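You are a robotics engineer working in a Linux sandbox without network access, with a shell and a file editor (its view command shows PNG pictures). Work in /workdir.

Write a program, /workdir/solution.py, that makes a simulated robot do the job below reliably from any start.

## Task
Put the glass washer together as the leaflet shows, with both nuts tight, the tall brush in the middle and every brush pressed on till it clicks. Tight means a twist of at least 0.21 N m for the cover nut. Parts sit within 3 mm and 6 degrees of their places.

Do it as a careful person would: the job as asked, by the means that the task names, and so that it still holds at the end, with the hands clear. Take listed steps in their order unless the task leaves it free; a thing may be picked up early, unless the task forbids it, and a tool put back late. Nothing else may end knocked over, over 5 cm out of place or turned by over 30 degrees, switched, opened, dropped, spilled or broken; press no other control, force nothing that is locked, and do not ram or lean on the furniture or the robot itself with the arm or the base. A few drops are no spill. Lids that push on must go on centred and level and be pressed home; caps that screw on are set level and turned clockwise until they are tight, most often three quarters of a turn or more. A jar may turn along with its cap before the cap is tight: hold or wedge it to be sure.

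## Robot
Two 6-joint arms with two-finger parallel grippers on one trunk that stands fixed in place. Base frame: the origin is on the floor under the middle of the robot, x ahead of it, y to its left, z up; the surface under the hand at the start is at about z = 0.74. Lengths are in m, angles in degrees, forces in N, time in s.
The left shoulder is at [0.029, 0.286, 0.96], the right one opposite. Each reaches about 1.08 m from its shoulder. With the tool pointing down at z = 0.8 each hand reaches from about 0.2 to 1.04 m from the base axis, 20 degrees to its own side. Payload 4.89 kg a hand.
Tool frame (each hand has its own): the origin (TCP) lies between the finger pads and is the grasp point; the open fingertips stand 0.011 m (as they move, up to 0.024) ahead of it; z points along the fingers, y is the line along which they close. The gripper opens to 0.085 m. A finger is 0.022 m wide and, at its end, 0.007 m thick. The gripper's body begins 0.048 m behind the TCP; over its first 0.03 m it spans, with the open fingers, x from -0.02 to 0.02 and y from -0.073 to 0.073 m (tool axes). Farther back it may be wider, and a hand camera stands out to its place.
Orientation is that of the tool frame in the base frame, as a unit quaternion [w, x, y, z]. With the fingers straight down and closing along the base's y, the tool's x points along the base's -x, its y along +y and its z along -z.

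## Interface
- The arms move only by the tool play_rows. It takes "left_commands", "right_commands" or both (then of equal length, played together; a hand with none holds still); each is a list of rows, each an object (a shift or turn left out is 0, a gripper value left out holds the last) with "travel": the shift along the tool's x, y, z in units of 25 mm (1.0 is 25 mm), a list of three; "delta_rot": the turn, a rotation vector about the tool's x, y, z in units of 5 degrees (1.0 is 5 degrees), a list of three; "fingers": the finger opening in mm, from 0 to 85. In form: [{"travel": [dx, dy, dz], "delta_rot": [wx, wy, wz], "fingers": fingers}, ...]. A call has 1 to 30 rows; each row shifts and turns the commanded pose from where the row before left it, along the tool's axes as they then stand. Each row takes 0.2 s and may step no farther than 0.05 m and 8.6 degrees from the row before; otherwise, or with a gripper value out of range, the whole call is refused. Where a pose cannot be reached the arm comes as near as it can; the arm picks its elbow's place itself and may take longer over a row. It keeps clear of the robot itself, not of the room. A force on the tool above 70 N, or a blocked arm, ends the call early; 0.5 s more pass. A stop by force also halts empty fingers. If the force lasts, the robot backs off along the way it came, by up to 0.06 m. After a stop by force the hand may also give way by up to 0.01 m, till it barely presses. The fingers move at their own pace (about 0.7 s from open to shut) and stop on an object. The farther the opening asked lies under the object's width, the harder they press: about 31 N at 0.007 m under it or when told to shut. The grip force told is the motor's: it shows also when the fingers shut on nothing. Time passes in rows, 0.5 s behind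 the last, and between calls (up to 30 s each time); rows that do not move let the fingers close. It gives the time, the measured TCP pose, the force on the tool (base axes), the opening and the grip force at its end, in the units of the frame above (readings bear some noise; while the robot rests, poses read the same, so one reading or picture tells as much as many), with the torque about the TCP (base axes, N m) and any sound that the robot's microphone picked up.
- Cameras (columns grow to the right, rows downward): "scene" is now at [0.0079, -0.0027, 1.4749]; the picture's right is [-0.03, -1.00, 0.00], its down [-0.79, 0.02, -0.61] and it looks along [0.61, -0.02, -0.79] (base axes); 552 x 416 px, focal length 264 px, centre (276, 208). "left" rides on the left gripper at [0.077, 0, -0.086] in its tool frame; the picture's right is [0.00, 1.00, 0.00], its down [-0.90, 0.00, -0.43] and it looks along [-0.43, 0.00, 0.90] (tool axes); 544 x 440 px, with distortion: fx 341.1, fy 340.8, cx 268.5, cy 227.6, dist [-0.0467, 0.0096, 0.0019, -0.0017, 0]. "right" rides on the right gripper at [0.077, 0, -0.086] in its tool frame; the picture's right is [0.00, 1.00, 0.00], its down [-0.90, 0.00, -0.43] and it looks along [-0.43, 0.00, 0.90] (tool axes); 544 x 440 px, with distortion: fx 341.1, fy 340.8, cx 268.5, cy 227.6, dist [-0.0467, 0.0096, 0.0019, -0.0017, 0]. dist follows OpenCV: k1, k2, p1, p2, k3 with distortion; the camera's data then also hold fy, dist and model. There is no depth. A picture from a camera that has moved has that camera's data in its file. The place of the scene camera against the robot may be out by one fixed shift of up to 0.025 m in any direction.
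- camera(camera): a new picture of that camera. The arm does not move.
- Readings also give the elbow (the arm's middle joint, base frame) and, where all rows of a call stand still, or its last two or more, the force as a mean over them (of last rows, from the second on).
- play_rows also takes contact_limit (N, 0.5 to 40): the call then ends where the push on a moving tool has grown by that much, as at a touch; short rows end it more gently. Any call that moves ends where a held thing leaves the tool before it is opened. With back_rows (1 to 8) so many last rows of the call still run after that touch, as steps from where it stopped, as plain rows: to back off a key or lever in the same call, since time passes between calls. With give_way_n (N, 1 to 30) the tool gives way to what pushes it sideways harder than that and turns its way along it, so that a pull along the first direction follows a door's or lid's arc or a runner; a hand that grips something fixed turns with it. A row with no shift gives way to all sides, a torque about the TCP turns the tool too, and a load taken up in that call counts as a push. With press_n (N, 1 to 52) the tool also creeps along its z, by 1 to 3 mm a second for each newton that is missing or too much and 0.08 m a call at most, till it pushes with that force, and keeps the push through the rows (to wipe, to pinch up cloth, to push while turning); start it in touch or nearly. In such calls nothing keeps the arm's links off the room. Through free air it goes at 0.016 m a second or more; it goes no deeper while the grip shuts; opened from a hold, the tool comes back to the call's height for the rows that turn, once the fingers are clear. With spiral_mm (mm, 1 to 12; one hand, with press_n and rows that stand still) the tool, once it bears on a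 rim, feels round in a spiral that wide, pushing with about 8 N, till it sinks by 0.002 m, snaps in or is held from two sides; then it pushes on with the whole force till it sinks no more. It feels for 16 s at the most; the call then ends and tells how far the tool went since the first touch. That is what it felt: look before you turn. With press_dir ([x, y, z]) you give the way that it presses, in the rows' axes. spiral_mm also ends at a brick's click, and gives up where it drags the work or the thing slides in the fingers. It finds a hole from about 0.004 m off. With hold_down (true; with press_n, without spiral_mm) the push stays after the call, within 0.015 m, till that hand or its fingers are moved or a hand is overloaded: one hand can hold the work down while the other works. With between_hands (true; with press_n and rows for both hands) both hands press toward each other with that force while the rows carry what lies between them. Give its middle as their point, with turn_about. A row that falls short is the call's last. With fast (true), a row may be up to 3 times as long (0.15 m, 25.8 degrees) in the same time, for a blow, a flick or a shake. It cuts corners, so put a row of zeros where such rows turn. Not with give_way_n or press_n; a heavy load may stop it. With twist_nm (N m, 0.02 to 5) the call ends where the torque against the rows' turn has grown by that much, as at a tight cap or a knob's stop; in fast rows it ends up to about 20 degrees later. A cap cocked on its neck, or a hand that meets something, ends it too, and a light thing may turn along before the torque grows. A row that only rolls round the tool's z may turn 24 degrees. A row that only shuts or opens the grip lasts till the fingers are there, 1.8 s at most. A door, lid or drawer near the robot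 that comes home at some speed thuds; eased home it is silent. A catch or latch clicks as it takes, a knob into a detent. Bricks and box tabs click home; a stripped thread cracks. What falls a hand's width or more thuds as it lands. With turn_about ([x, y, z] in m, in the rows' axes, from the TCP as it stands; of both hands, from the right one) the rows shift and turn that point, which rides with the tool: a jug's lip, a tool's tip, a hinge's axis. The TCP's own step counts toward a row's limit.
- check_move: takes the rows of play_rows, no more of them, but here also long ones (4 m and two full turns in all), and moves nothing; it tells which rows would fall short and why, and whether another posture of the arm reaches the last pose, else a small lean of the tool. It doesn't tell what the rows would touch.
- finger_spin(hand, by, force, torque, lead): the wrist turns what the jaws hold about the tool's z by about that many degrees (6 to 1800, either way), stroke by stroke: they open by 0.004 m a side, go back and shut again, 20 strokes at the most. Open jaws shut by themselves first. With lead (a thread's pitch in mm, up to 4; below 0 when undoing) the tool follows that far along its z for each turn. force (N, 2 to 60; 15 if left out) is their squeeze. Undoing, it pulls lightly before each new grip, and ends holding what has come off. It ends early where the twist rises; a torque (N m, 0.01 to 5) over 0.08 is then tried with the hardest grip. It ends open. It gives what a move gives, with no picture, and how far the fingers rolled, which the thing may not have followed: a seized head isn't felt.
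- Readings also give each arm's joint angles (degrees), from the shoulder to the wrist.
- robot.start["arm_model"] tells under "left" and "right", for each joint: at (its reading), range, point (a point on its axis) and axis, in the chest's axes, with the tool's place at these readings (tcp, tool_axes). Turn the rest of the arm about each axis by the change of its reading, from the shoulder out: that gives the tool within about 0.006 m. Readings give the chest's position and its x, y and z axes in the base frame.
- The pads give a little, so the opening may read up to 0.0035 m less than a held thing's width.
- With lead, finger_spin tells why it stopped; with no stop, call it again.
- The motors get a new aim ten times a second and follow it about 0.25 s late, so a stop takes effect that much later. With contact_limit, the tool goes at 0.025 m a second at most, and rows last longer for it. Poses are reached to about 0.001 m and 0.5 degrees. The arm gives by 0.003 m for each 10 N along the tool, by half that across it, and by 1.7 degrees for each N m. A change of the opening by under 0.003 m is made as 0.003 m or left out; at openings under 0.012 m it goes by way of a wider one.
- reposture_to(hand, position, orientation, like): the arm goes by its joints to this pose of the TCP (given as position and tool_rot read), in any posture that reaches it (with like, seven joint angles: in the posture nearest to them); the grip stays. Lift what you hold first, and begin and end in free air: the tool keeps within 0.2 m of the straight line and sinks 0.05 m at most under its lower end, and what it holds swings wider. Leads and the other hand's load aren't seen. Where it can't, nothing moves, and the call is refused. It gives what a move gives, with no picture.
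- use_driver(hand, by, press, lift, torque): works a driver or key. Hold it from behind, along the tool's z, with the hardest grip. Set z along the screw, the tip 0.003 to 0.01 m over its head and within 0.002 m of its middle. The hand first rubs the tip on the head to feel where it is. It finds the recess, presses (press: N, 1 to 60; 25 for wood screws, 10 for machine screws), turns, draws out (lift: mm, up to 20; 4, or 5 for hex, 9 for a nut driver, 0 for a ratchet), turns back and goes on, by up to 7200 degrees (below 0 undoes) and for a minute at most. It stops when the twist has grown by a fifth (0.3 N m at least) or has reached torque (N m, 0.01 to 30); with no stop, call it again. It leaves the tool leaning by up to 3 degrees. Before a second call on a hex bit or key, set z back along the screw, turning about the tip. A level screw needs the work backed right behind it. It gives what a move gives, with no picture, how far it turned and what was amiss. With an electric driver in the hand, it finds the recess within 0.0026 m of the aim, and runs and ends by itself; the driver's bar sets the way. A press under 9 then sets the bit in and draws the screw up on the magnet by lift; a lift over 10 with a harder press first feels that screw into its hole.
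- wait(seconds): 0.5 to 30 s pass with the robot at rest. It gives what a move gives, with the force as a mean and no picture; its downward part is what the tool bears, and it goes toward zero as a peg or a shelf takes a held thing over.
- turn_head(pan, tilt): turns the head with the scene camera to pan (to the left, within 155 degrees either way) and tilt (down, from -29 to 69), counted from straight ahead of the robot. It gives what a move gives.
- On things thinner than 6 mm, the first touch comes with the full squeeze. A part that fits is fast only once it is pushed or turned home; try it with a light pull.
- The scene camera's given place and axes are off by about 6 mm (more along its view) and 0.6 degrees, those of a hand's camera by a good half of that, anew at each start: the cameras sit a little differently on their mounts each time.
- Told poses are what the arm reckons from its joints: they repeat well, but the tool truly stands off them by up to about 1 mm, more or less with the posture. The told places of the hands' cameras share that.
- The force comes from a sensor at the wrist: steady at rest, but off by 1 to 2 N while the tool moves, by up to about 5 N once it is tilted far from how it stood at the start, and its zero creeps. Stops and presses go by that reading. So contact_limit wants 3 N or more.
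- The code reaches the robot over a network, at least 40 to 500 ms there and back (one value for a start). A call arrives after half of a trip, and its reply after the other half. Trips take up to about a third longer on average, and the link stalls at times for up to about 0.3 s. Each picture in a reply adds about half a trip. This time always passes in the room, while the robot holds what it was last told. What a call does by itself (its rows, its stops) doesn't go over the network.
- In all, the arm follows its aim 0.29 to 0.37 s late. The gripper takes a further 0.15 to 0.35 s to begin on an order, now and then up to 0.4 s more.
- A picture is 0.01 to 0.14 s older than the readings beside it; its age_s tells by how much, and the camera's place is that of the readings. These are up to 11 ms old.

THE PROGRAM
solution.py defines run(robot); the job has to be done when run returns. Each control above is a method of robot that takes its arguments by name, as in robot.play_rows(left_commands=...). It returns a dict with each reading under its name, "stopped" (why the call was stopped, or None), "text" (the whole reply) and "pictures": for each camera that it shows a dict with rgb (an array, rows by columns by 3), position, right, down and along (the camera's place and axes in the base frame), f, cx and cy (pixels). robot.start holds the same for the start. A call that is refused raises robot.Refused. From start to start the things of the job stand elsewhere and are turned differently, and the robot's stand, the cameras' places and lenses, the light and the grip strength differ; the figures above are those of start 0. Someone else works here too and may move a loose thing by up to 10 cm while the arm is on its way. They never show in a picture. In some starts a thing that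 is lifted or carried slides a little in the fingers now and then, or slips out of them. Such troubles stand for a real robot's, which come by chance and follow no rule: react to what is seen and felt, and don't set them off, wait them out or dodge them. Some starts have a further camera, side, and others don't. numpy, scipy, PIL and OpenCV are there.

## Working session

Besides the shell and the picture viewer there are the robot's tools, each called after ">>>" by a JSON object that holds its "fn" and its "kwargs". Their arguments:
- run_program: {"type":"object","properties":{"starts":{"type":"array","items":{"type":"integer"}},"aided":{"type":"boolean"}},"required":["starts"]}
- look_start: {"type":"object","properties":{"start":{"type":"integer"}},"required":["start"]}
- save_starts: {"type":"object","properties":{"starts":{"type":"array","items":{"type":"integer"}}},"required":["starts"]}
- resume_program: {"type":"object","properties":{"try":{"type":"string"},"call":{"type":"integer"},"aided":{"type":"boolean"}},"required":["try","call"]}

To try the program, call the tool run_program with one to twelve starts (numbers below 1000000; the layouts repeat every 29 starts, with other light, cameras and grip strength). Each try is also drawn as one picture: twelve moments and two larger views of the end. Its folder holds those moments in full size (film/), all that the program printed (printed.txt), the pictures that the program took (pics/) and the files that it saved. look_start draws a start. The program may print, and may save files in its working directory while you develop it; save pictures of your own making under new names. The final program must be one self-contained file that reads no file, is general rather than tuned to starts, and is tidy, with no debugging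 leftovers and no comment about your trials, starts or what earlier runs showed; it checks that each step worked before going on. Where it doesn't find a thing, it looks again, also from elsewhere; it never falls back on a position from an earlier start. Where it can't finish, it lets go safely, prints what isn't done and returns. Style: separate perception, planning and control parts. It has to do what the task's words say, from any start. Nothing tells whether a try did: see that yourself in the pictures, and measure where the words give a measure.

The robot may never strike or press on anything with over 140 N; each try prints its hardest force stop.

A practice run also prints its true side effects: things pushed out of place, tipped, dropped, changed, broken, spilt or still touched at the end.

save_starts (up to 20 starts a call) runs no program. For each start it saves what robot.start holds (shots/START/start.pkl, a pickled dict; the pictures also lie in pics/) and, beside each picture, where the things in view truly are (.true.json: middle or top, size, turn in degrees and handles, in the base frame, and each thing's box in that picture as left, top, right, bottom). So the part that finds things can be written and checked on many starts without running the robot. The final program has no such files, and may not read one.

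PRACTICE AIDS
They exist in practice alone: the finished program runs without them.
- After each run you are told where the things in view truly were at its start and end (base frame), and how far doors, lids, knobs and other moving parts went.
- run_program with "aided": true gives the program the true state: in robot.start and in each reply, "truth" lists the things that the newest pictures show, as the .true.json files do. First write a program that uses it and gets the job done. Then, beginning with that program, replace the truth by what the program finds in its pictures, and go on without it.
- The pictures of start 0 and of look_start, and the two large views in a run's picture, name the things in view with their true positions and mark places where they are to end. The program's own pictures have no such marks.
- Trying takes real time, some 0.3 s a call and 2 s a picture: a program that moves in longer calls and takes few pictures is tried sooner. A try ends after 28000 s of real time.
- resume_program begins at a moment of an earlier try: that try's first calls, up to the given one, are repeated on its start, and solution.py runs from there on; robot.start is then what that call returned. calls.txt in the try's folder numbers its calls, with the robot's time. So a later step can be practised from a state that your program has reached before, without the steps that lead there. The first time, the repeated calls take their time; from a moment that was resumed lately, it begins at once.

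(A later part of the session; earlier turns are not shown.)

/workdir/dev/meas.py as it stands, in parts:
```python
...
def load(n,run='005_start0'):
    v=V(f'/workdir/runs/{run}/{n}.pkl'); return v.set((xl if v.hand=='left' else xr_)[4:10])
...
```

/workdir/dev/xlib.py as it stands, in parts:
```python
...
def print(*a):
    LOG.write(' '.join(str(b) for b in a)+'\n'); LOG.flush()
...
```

View /tmp/a.png

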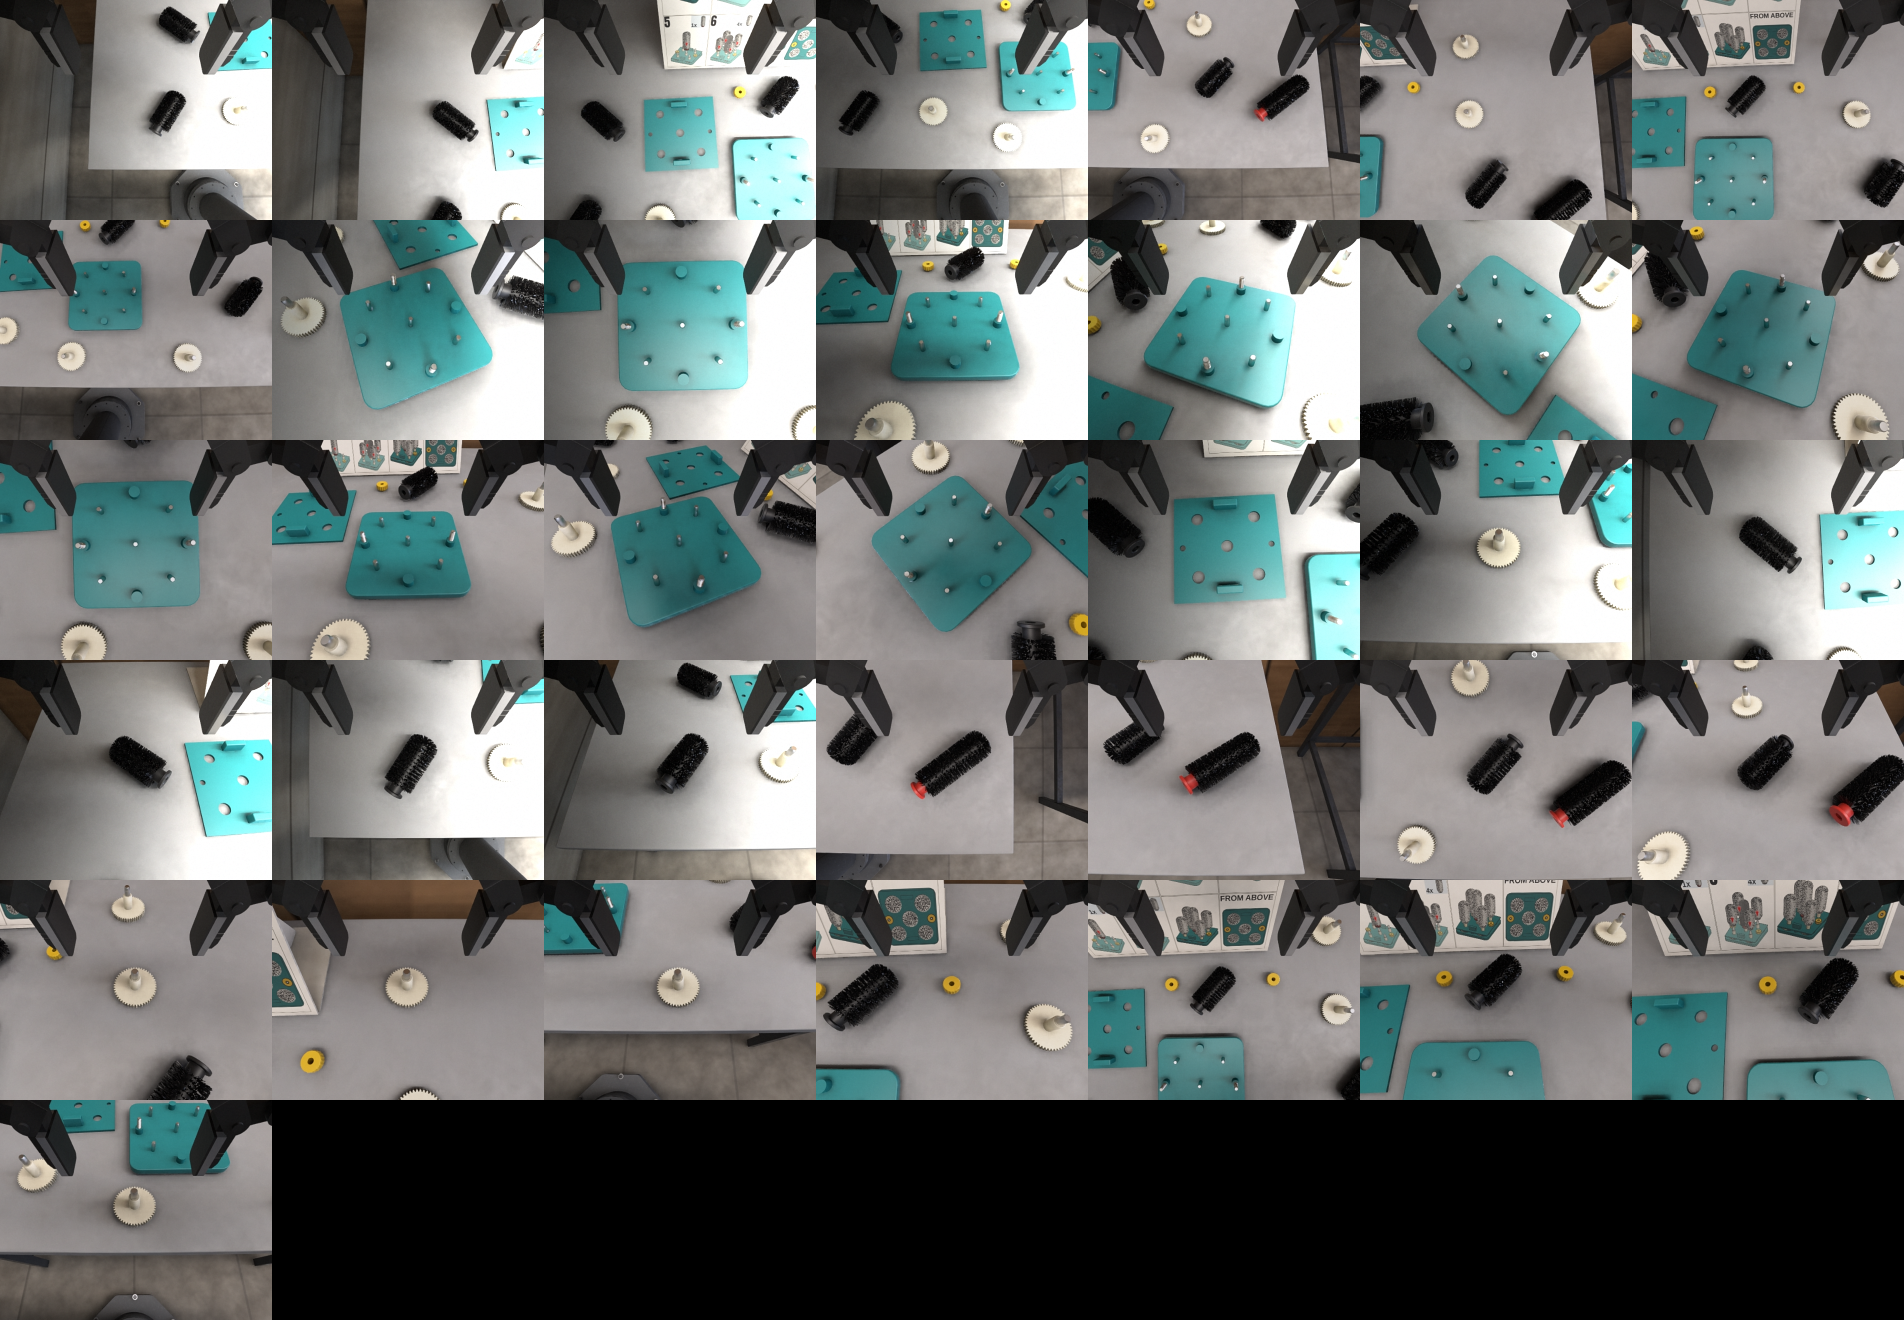

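```bash
cd /workdir && ls -la . src dev runs && cat src/p0_head.py src/p1_geometry.py src/p4_control.py
```

```text
.:
total 44
drwxr-xr-x  8 agent agent  4096 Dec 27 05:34 .
drwxr-xr-x 22 root  root   4096 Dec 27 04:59 ..
drwxr-xr-x  2 agent agent  4096 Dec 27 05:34 dev
drwxr-xr-x  2 agent agent  4096 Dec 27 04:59 pics
drwxr-xr-x 17 agent agent  4096 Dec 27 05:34 runs
drwxr-xr-x 42 agent agent  4096 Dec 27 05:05 shots
-rw-r--r--  1 agent agent 11646 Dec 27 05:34 solution.py
drwxr-xr-x  2 agent agent  4096 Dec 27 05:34 src
drwxr-xr-x  3 agent agent  4096 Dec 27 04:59 start0

dev:
total 108
drwxr-xr-x 2 agent agent  4096 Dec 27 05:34 .
drwxr-xr-x 8 agent agent  4096 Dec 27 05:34 ..
-rw-r--r-- 1 agent agent  1312 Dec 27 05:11 cam0.py
-rw-r--r-- 1 agent agent  2132 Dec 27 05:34 collect.py
-rw-r--r-- 1 agent agent  3431 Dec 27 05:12 fit0.py
-rw-r--r-- 1 agent agent   256 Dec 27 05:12 he0_L.npy
-rw-r--r-- 1 agent agent   256 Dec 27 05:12 he0_R.npy
-rw-r--r-- 1 agent agent 60716 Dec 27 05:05 layouts.pkl
-rw-r--r-- 1 agent agent  1692 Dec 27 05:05 layouts.py
-rw-r--r-- 1 agent agent  1173 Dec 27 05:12 meas.py
-rw-r--r-- 1 agent agent   610 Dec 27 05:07 sheet.py
-rw-r--r-- 1 agent agent   116 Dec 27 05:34 tmp_view.py
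-rw-r--r-- 1 agent agent  3674 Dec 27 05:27 xlib.py

runs:
total 68
drwxr-xr-x 17 agent agent 4096 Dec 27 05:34 .
drwxr-xr-x  8 agent agent 4096 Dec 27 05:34 ..
drwxr-xr-x  3 agent agent 4096 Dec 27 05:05 003_start3
drwxr-xr-x  4 agent agent 4096 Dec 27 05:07 004_start0
drwxr-xr-x  4 agent agent 4096 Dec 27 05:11 005_start0
drwxr-xr-x  4 agent agent 4096 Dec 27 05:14 006_start0
drwxr-xr-x  4 agent agent 4096 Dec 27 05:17 007_start0
drwxr-xr-x  4 agent agent 4096 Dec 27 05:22 008_start0
drwxr-xr-x  4 agent agent 4096 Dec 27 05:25 009_start0
drwxr-xr-x  4 agent agent 4096 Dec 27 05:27 010_start0
drwxr-xr-x  4 agent agent 4096 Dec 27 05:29 011_start0
drwxr-xr-x  4 agent agent 4096 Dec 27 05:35 012_start12
drwxr-xr-x  4 agent agent 4096 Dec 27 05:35 012_start15
drwxr-xr-x  4 agent agent 4096 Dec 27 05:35 012_start26
drwxr-xr-x  4 agent agent 4096 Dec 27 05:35 012_start34
drwxr-xr-x  4 agent agent 4096 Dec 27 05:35 012_start4
drwxr-xr-x  4 agent agent 4096 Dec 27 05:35 012_start9

src:
total 24
drwxr-xr-x 2 agent agent 4096 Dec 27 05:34 .
drwxr-xr-x 8 agent agent 4096 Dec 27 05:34 ..
-rw-r--r-- 1 agent agent  801 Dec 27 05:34 p0_head.py
-rw-r--r-- 1 agent agent 3269 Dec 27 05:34 p1_geometry.py
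-rw-r--r-- 1 agent agent 5328 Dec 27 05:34 p4_control.py
"""Assembles the five-brush glass washer as its leaflet shows.

Order of work: five gears, the cover, both nuts, the tall brush, the four short brushes.
Everything is found with the two hand cameras. The file has these parts:

    geometry    poses, and the shapes of the parts and of the hand
    perception  pictures in, places of things out
    planning    which hand, which grip, which way
    control     the robot's calls
    job         the steps, their checks and their retries

Lengths are in metres, angles in degrees, forces in newtons.
"""
from dataclasses import dataclass, field
from itertools import product

import cv2
import numpy as np
from scipy import ndimage
from scipy.optimize import least_squares
from scipy.spatial import cKDTree
from scipy.spatial.transform import Rotation


# ======================================================================================
# Geometry
# ======================================================================================

SIDES = {"left": 1, "right": -1}
FINGERS_DOWN = np.diag([-1.0, 1.0, -1.0])
CAMERA_PLACE = np.array([0.077, 0.0, -0.086])    # in the tool's frame
CAMERA_AXIS = np.array([-0.431, 0.0, 0.902])
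OPEN = 0.085


def turn(axis, degrees):
    """The rotation matrix about the axis "x", "y" or "z"."""
    c, s = np.cos(np.radians(degrees)), np.sin(np.radians(degrees))
    return np.array({"x": [[1, 0, 0], [0, c, -s], [0, s, c]],
                     "y": [[c, 0, s], [0, 1, 0], [-s, 0, c]],
                     "z": [[c, -s, 0], [s, c, 0], [0, 0, 1]]}[axis], dtype=float)


def wrap(angle, period=360.0):
    return (angle + period / 2) % period - period / 2


def heading(vector):
    return float(np.degrees(np.arctan2(vector[1], vector[0])))


def unit(vector):
    return np.asarray(vector, float) / np.linalg.norm(vector, axis=-1, keepdims=True)


@dataclass
class Frame:
    """A place and its axes (the columns of a matrix)."""
    origin: np.ndarray
    axes: np.ndarray = field(default_factory=lambda: np.eye(3))

    def __post_init__(self):
        self.origin = np.array(self.origin, float)

    def __call__(self, points):
        return np.asarray(points, float) @ self.axes.T + self.origin

    def __matmul__(self, other):
        return Frame(self(other.origin), self.axes @ other.axes)

    @property
    def inverse(self):
        return Frame(-self.origin @ self.axes, self.axes.T)

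    @property
    def yaw(self):
        return heading(self.axes[:, 0])

    @property
    def tilt(self):
        return float(np.degrees(np.arccos(np.clip(self.axes[2, 2], -1, 1))))

    def nudged(self, step):
        """Shifted by step[:3] along its own axes and turned by the rotation vector step[3:]."""
        return self @ Frame(step[:3], Rotation.from_rotvec(step[3:]).as_matrix())


def upright(x, y, z, yaw=0.0):
    return Frame([x, y, z], turn("z", yaw))


def pose(position, yaw=0.0, pitch=0.0, roll=0.0):
    """A tool pose. All angles 0: fingers down, camera toward the robot. Yaw counts whole turns."""
    return np.array([*position, yaw, pitch, roll], float)


def tool_frame(tool_pose):
    yaw, pitch, roll = tool_pose[3:]
    return Frame(tool_pose[:3], turn("z", yaw) @ turn("y", -pitch) @ turn("x", roll) @ FINGERS_DOWN)


def pose_of(frame, near_yaw):
    yaw, pitch, roll = Rotation.from_matrix(frame.axes @ FINGERS_DOWN).as_euler("ZYX", degrees=True)
    return pose(frame.origin, near_yaw + wrap(yaw - near_yaw), -pitch, roll)


def raised(tool_pose, height):
    return tool_pose + np.array([0, 0, height, 0, 0, 0])


def at_height(tool_pose, z):
    return raised(tool_pose, z - tool_pose[2])


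def advanced(tool_pose, distance):
    """The pose moved along the fingers."""
    return pose(tool_frame(tool_pose)([0, 0, distance]), *tool_pose[3:])


def viewing_pose(target, distance, yaw=0.0, pitch=0.0):
    """The tool pose at which the hand camera looks at the target from that distance."""
    axes = tool_frame(pose([0, 0, 0], yaw, pitch)).axes
    return pose(np.asarray(target) - axes @ (CAMERA_AXIS * distance + CAMERA_PLACE), yaw, pitch)


# ======================================================================================
# Control
# ======================================================================================

class Trouble(Exception):
    """A step went wrong in a way that looking again and retrying may mend."""


class Hand:
    """One arm with its gripper and camera.

    Rows continue from the commanded pose, which the robot does not report. `aim` is the
    estimate of it, kept true by the measured pose after each move.
    """
    ROW_SHIFT, ROW_TURN, CALL_ROWS = 0.045, 8.0, 30

    def __init__(self, robot, side):
        self.robot, self.side = robot, side
        self.reading = robot.start
        self.aim = pose([0, 0, 0])
        self.aim = self.measured
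        self.mount = Mount(robot.start["pictures"][side], tool_frame(self.aim))

    @property
    def measured(self):
        w, x, y, z = self.reading[f"{self.side}_tool_rot"]
        axes = Rotation.from_quat([x, y, z, w]).as_matrix()
        return pose_of(Frame(self.reading[f"{self.side}_position"], axes), self.aim[3])

    @property
    def gap(self):
        return self.reading[f"{self.side}_finger_gap"]

    @property
    def force(self):
        return np.array(self.reading[f"{self.side}_force"])

    @property
    def torque(self):
        return np.array(self.reading[f"{self.side}_wrist_torque"])

    @property
    def stop(self):
        return self.reading["stopped"] or ""

    def holds(self, width):
        squeezing = self.reading[f"{self.side}_grasp_force"] > 8
        return squeezing and width - 0.004 < self.gap < width + 0.003

    def look(self):
        picture = self.robot.camera(camera=self.side)["pictures"][self.side]
        return View(picture, self.mount, self.gap)

    def _play(self, rows, **options):
        self.reading = self.robot.play_rows(**{f"{self.side}_commands": rows}, **options)

    def _steps(self, waypoints, pace):
        steps, last = [], self.aim
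        for goal in waypoints:
            count = max(np.linalg.norm(goal[:3] - last[:3]) / self.ROW_SHIFT,
                        np.abs(goal[3:] - last[3:]).sum() / self.ROW_TURN, 1e-6) / pace
            steps += list(np.linspace(last, goal, int(np.ceil(count)) + 1)[1:])
            last = goal
        return steps

    def _rows(self, steps):
        frames = [tool_frame(p) for p in [self.aim, *steps]]
        changes = [a.inverse @ b for a, b in zip(frames, frames[1:])]
        return [{"travel": (c.origin / 0.025).tolist(),
                 "delta_rot": (Rotation.from_matrix(c.axes).as_rotvec(degrees=True) / 5).tolist()}
                for c in changes]

    def _take_measured_as_aim(self, steps):
        """After an early stop; the steps tell which whole turn the yaw is in."""
        actual = tool_frame(self.measured)
        self.aim = min(steps, key=lambda p: np.linalg.norm(p[:3] - actual.origin)
                       + 0.1 * np.linalg.norm(tool_frame(p).axes - actual.axes))
        self.aim = self.measured

    def _follow(self, waypoints, fingers=None, pace=1.0, **options):
        """Plays the way through the waypoints. Tells whether it got to the end."""
        steps = self._steps(waypoints, pace)
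        for first in range(0, len(steps), self.CALL_ROWS):
            part = steps[first:first + self.CALL_ROWS]
            rows = self._rows(part)
            if fingers is not None and first == 0:
                rows[0]["fingers"] = fingers * 1000
            self._play(rows, **options)
            if self.stop or "out of reach" in self.reading["text"]:
                self._take_measured_as_aim([self.aim, *part])
                return False
            self.aim = part[-1]
        return True

    def move(self, *waypoints, fingers=None, pace=1.0, tolerance=0.004):
        """Goes through free air, and mends the end pose if it is off by more than the tolerance."""
        for _ in range(3):
            if not self._follow(waypoints, fingers, pace):
                raise Trouble(f"the {self.side} hand did not get there: {self.stop or 'out of reach'}")
            error = self.measured - self.aim
            shift, angle = np.linalg.norm(error[:3]), np.abs(error[3:]).max()
            self.aim = self.aim + error * np.repeat([1 if shift > 0.0013 else 0.35,
                                                     1 if angle > 0.7 else 0.35], 3)
            if shift < tolerance and angle < 0.7:
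                return
            waypoints, fingers = waypoints[-1:], None

    def feel_to(self, goal, limit=5.0):
        """Goes slowly in a straight line. Tells whether it touched something on the way."""
        start = self.aim
        if self._follow([goal], contact_limit=limit):
            return False
        if "force on the tool changed" not in self.stop:
            raise Trouble(f"the {self.side} hand was stopped: {self.stop or 'out of reach'}")
        way = goal - start
        self.aim = start + way * (self.measured[:3] - start[:3]) @ way[:3] / (way[:3] @ way[:3])
        return True

    def set_fingers(self, opening):
        self._play([{"fingers": float(np.clip(opening, 0, OPEN)) * 1000}])

    def grip(self, width):
        """Shuts the fingers firmly on a thing that wide. Tells whether they hold it."""
        self.set_fingers(width - 0.010)
        return self.holds(width)
```

```bash
cd /workdir && cat dev/collect.py dev/tmp_view.py dev/cam0.py dev/fit0.py dev/sheet.py
```

```text
import pickle
def run(robot):
    H={s:Hand(robot,s) for s in SIDES}; out=[]; seen={}
    def shot(h,tag,**k):
        r=robot.camera(camera=h.side)
        for t in r['truth']:
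            key=[q for q in seen if q[0]==t['name'] and np.linalg.norm(np.subtract(q[1],t['centre']))<0.01]
            if not key: seen[(t['name'],tuple(t['centre']))]=t
        out.append(dict(tag=tag,side=h.side,pic=r['pictures'][h.side],gap=h.gap,truth=r['truth'],pose=h.measured,**k))
    def cam(x,y,z,pitch):
        return viewing_pose([x,y,z],0,0,pitch)
    park={s:pose([0.42,0.48*g,1.08]) for s,g in SIDES.items()}
    for s,h in H.items(): h.move(at_height(h.aim,1.08),park[s])
    for s,pts in (('left',[(0.40,0.42),(0.66,0.42),(0.66,0.12),(0.40,0.12)]),('right',[(0.40,-0.48),(0.66,-0.48),(0.66,-0.18),(0.40,-0.18)])):
        for x,y in pts: H[s].move(cam(x,y,1.18,-15)); shot(H[s],'survey')
        H[s].move(park[s])
    things=list(seen.values())
    B=[t for t in things if 'base' in t['name']][0]['centre']; B=[B[0],B[1],0.76]
    for s,g in SIDES.items():
        h=H[s]
        for yaw,pitch,d in [(70,0,0.26),(0,-25,0.25),(0,15,0.30),(-70,10,0.26),(-140,-10,0.26)]:
            h.move(viewing_pose(B,d,yaw*g,pitch)); shot(h,'calib')
        h.move(at_height(h.aim,1.05),park[s])
    for s,g in SIDES.items():
        h=H[s]
        for t in sorted(things,key=lambda t:t['centre'][1]):
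            c=t['centre']
            if (c[1]>0)!=(g>0) or t['name'] in('leaflet','glass washer base'): continue
            if t['name'].endswith('brush'): views=[(0.31,-25),(0.31,5)]
            elif t['name']=='gear cover': views=[(0.28,-15)]
            else: views=[(0.28,0)]
            for d,pitch in views:
                p=viewing_pose([c[0],c[1],0.755],d,0,pitch)
                try: h.move(*([at_height(h.aim,1.03),at_height(p,1.03)] if max(p[0],h.aim[0])>0.68 and np.linalg.norm(p[:2]-h.aim[:2])>0.08 else []),p)
                except Trouble as e: pass
                shot(h,t['name'],target=t)
        h.move(at_height(h.aim,1.08),park[s])
    pickle.dump(dict(shots=out,things=things,start=robot.start),open('data.pkl','wb'))
class Mount:
    def __init__(s,pic,tool): pass
class View:
    def __init__(s,pic,mount,gap): s.pic=pic; s.gap=gap
import numpy as np, cv2, pickle
from scipy.spatial.transform import Rotation as Rot
from scipy.optimize import least_squares
from scipy import ndimage as ndi
np.set_printoptions(suppress=True, precision=4, linewidth=160)
class V:
    def __init__(s,f,hand=None):
        d=pickle.load(open(f,'rb')); s.d=d
        s.hand=hand or list(d['pictures'])[0]; p=d['pictures'][s.hand]
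        s.rgb=p['rgb']; s.c0=np.array(p['position']); R=np.array([p['right'],p['down'],p['along']]).T
        u,_,v=np.linalg.svd(R); s.R0=u@v
        s.K=np.array([p['f'],p['fy'],p['cx'],p['cy']]); s.dist=np.array(p['dist']); s.set(np.zeros(6))
    def set(s,x):
        s.c=s.c0+s.R0@x[:3]; s.R=s.R0@Rot.from_rotvec(x[3:6]).as_matrix(); return s
    def proj(s,P):
        q=(np.asarray(P,float)-s.c)@s.R; x=q[...,0]/q[...,2]; y=q[...,1]/q[...,2]
        k1,k2,p1,p2,k3=s.dist; r=x*x+y*y; g=1+r*(k1+r*(k2+r*k3))
        return np.stack([(x*g+2*p1*x*y+p2*(r+2*x*x))*s.K[0]+s.K[2],(y*g+p1*(r+2*y*y)+2*p2*x*y)*s.K[1]+s.K[3]],-1)
    def ray(s,uv):
        K=np.array([[s.K[0],0,s.K[2]],[0,s.K[1],s.K[3]],[0,0,1]])
        n=cv2.undistortPoints(np.asarray(uv,float).reshape(-1,1,2),K,s.dist).reshape(-1,2)
        return np.c_[n,np.ones(len(n))]@s.R.T
    def plane(s,uv,z):
        d=s.ray(uv); return s.c+d*((z-s.c[2])/d[:,2])[:,None]
import sys; sys.path.insert(0,'/workdir/dev')
from cam0 import *
def rsq(h,r,z,n=8):
    out=[]
    for k in range(4):
        a=np.radians(k*90+np.linspace(0,90,n)); c=(h-r)*np.sqrt(2)*np.array([np.cos(np.radians(k*90+45)),np.sin(np.radians(k*90+45))])
        out.append(np.c_[c[0]+r*np.cos(a),c[1]+r*np.sin(a),np.full(n,z)])
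    return np.vstack(out)
def base(sh):
    h,r,z0,z1,b=sh
    return np.vstack([rsq(h-b,r-b,z1),rsq(h-0.293*b,r-0.293*b,z1-0.293*b),rsq(h,r,z1-b),rsq(h,r,z0+b),rsq(h-0.293*b,r-0.293*b,z0+0.293*b),rsq(h-b,r-b,z0)])
def place(P,x): 
    return P@Rot.from_rotvec([0,0,x[3]]).as_matrix().T+x[:3]
def hull(v,P,step=6):
    q=(P-v.c)@v.R; n=q[:,:2]/q[:,2:]
    idx=cv2.convexHull((n*1000).astype(np.float32),returnPoints=False,clockwise=False).ravel()
    I,J,W=[],[],[]
    for i,j in zip(idx,np.roll(idx,-1)):
        L=np.linalg.norm(n[i]-n[j])*341
        if L<1.5: continue
        m=max(1,int(L/step))
        for k in range(m): I.append(i);J.append(j);W.append((k+.5)/m)
    return np.array(I),np.array(J),np.array(W)[:,None]
def edges(F,uv,nrm,rng,mincon):
    s=np.arange(-rng-3,rng+3.01,0.5)
    pts=uv[:,None]+nrm[:,None]*s[None,:,None]
    pr=ndi.map_coordinates(F,[pts[...,1],pts[...,0]],order=1,cval=np.nan)
    g=(pr[:,:-4]-pr[:,4:]); sc=s[2:-2]
    ok=np.isfinite(g).all(1); g=np.nan_to_num(g)
    k=g[:,4:-4].argmax(1)+4; r=np.arange(len(k))
    idx=k[:,None]+np.arange(-4,5); w=np.clip(g[r[:,None],idx]-0.3*g[r,k][:,None],0,None)
    pos=(w*sc[idx]).sum(1)/(w.sum(1)+1e-9)
    return uv+nrm*pos[:,None], ok&(g[r,k]>mincon)
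def teal(v):
    im=v.rgb.astype(np.float32); return (im[...,1]+im[...,2])/2-im[...,0]
if __name__=='__main__':
  import glob
  for hand in 'LR':
    vs=[V(f) for f in sorted(glob.glob(f'/workdir/runs/005_start0/cal{hand}*.pkl'))]
    if hand=='L': vs.append(V('/workdir/runs/005_start0/base_side.pkl'))
    F=[teal(v) for v in vs]
    x=np.r_[0.571,-0.046,0.74,np.radians(-113),np.zeros(6),0.095,0.02,0.004,0.018,0.0015,0]
    for it,rng in enumerate([10,5,3,2,2]):
        data=[]
        for v,f in zip(vs,F):
            v.set(x[4:10]); P=place(base(x[10:15]),x); I,J,W=hull(v,P)
            uv=v.proj(P[I]*(1-W)+P[J]*W); t=v.proj(P[I]*(1-W-.01)+P[J]*(W+.01))-uv; t/=np.linalg.norm(t,axis=1)[:,None]
            n=np.c_[t[:,1],-t[:,0]]
            e,ok=edges(f,uv,n,rng,12); data.append((I[ok],J[ok],W[ok],e[ok],n[ok]))
        def res(x,sep=False):
            P=place(base(x[10:15]),x); out=[]
            for v,(I,J,W,e,n) in zip(vs,data):
                v.set(x[4:10]); out.append(((v.proj(P[I]*(1-W)+P[J]*W)-e)*n).sum(1)+x[15])
            return out if sep else np.r_[np.concatenate(out),(x[2]-0.74)*1e6,(x[10]-0.095)*1e6,(x[14]-0.0015)*3e3]
        x=least_squares(res,x,loss='cauchy',f_scale=0.5,x_scale=np.r_[[1e-3]*15,0.1]).x
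    print(hand,'pose',x[:3],np.degrees(x[3]),'cam',x[4:7]*1000,np.degrees(x[7:10]),'shape',x[10:15]*1000,x[15])
    print([round(float(np.median(np.abs(r))),2) for r in res(x,True)])
    np.save(f'/workdir/dev/he0_{hand}.npy',x)
    # per-view xy offsets
    for k,(v,(I,J,W,e,n)) in enumerate(zip(vs,data)):
        def r1(y):
            z=x.copy(); z[:4]+=y; P=place(base(x[10:15]),z); return ((v.proj(P[I]*(1-W)+P[J]*W)-e)*n).sum(1)+x[15]
        o=least_squares(r1,np.zeros(4),loss='cauchy',f_scale=0.5,x_scale=1e-3); print(k,len(I),np.round(o.x[:3]*1000,2),round(np.degrees(o.x[3]),2),round(np.median(np.abs(o.fun)),2))
import sys,cv2,numpy as np,os
out=sys.argv[1]; cols=int(sys.argv[2]); sc=float(sys.argv[3]); rot=False
fs=sys.argv[4:]
if fs[0]=='-r': rot=True; fs=fs[1:]
ims=[]
for f in fs:
    im=cv2.imread(f)
    if rot: im=im[::-1,::-1].copy()
    im=cv2.resize(im,None,fx=sc,fy=sc,interpolation=cv2.INTER_CUBIC if sc>1 else cv2.INTER_AREA)
    if ims: im=cv2.resize(im,ims[0].shape[1::-1])
    cv2.putText(im,os.path.basename(f)[:-4],(3,14),0,0.5,(0,0,255),1)
    ims.append(im)
while len(ims)%cols: ims.append(np.zeros_like(ims[0]))
cv2.imwrite(out,np.vstack([np.hstack(ims[k:k+cols]) for k in range(0,len(ims),cols)]))
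```

```bash
cd /workdir && cat > dev/dump.py <<'E'
import pickle,sys,cv2,numpy as np
d=pickle.load(open(sys.argv[1],'rb')); tags=sys.argv[2].split(','); cols=int(sys.argv[3]); sc=float(sys.argv[4])
ims=[]
for i,s in enumerate(d['shots']):
    if s['tag'] in tags or any(s['tag'].endswith(t) for t in tags):
        im=s['pic']['rgb'][::-1,::-1,::-1].copy(); im=cv2.resize(im,None,fx=sc,fy=sc,interpolation=cv2.INTER_AREA)
        cv2.putText(im,f"{i} {s['side']} {s['tag']}",(3,14),0,0.5,(0,0,255),1); ims.append(im)
while len(ims)%cols: ims.append(np.zeros_like(ims[0]))
cv2.imwrite('/tmp/s.png',np.vstack([np.hstack(ims[k:k+cols]) for k in range(0,len(ims),cols)]))
for t in d['things']: print(t['name'],np.round(t['centre'],3),{k:v for k,v in t.items() if k not in('name','centre')} if 0 else t.get('yaw',''))
print(d['things'][0])
E
python dev/dump.py runs/012_start15/data.pkl survey 4 0.9
```

```text
glass washer base [0.46  0.    0.767] -90.0
brush gear [0.318 0.173 0.769] -171.0
brush gear [0.288 0.278 0.769] 51.0
brush gear [ 0.587 -0.458  0.769] 72.0
brush gear [ 0.55  -0.308  0.769] 152.0
brush gear [ 0.664 -0.259  0.769] -95.0
gear cover [0.567 0.223 0.753] -94.0
tall brush [ 0.402 -0.182  0.818] -136.0
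short brush [ 0.419 -0.335  0.766] -170.0
short brush [ 0.518 -0.176  0.766] -48.0
short brush [0.533 0.448 0.766] -76.0
short brush [0.361 0.424 0.766] -22.0
cover nut [0.618 0.079 0.749] 80.0
cover nut [ 0.673 -0.095  0.749] -10.0
leaflet [0.789 0.166 0.873] -89.0
{'name': 'glass washer base', 'centre': [0.46, 0.0, 0.767], 'size': [0.19, 0.19, 0.053], 'yaw': -90.0, 'tilt': 0, 'foot_top_z': [0.74, 0.793]}
```

View /tmp/s.png

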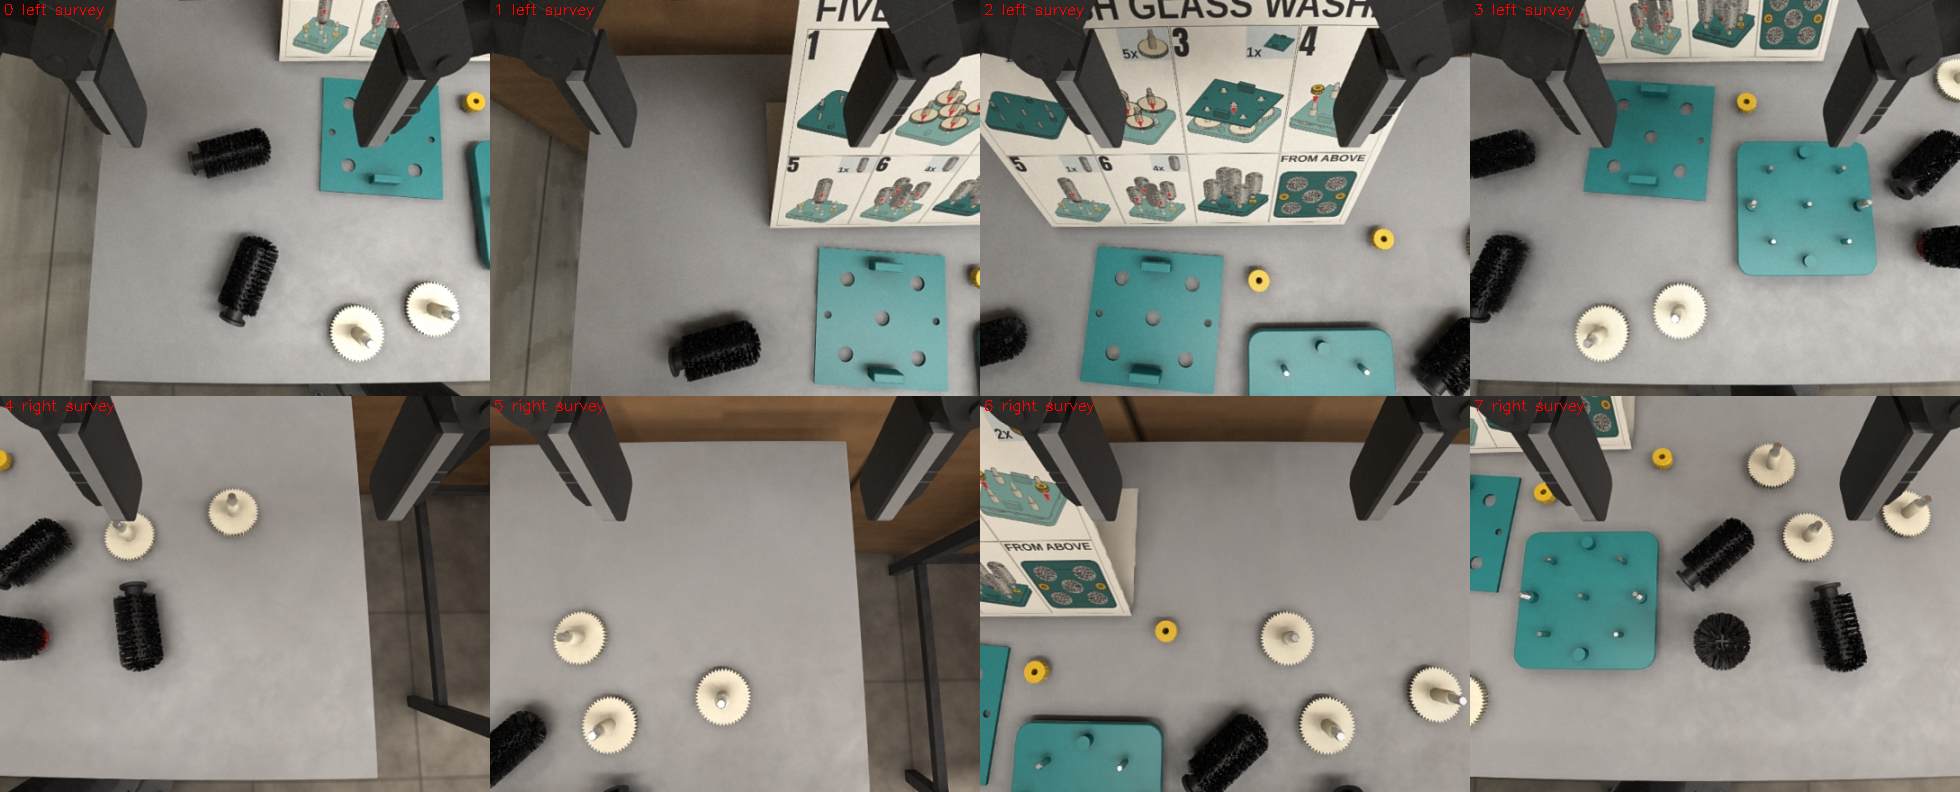

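```bash
cd /workdir && for s in 34 26 9; do python dev/dump.py runs/012_start$s/data.pkl survey 8 0.45 >/dev/null; cp /tmp/s.png /tmp/s$s.png; done; for s in 4 12; do python dev/dump.py runs/012_start$s/data.pkl survey 8 0.45 >/dev/null; cp /tmp/s.png /tmp/s$s.png; done; python -c "
import cv2,numpy as np
cv2.imwrite('/tmp/s.png',np.vstack([cv2.imread(f'/tmp/s{s}.png') for s in (34,26,9,4,12)]))"
python dev/sheet.py /tmp/s2.png 10 0.36 -r $(for i in $(seq 0 39); do ls shots/$i/pics/*left.png; done)
```

```text
(no output)
```

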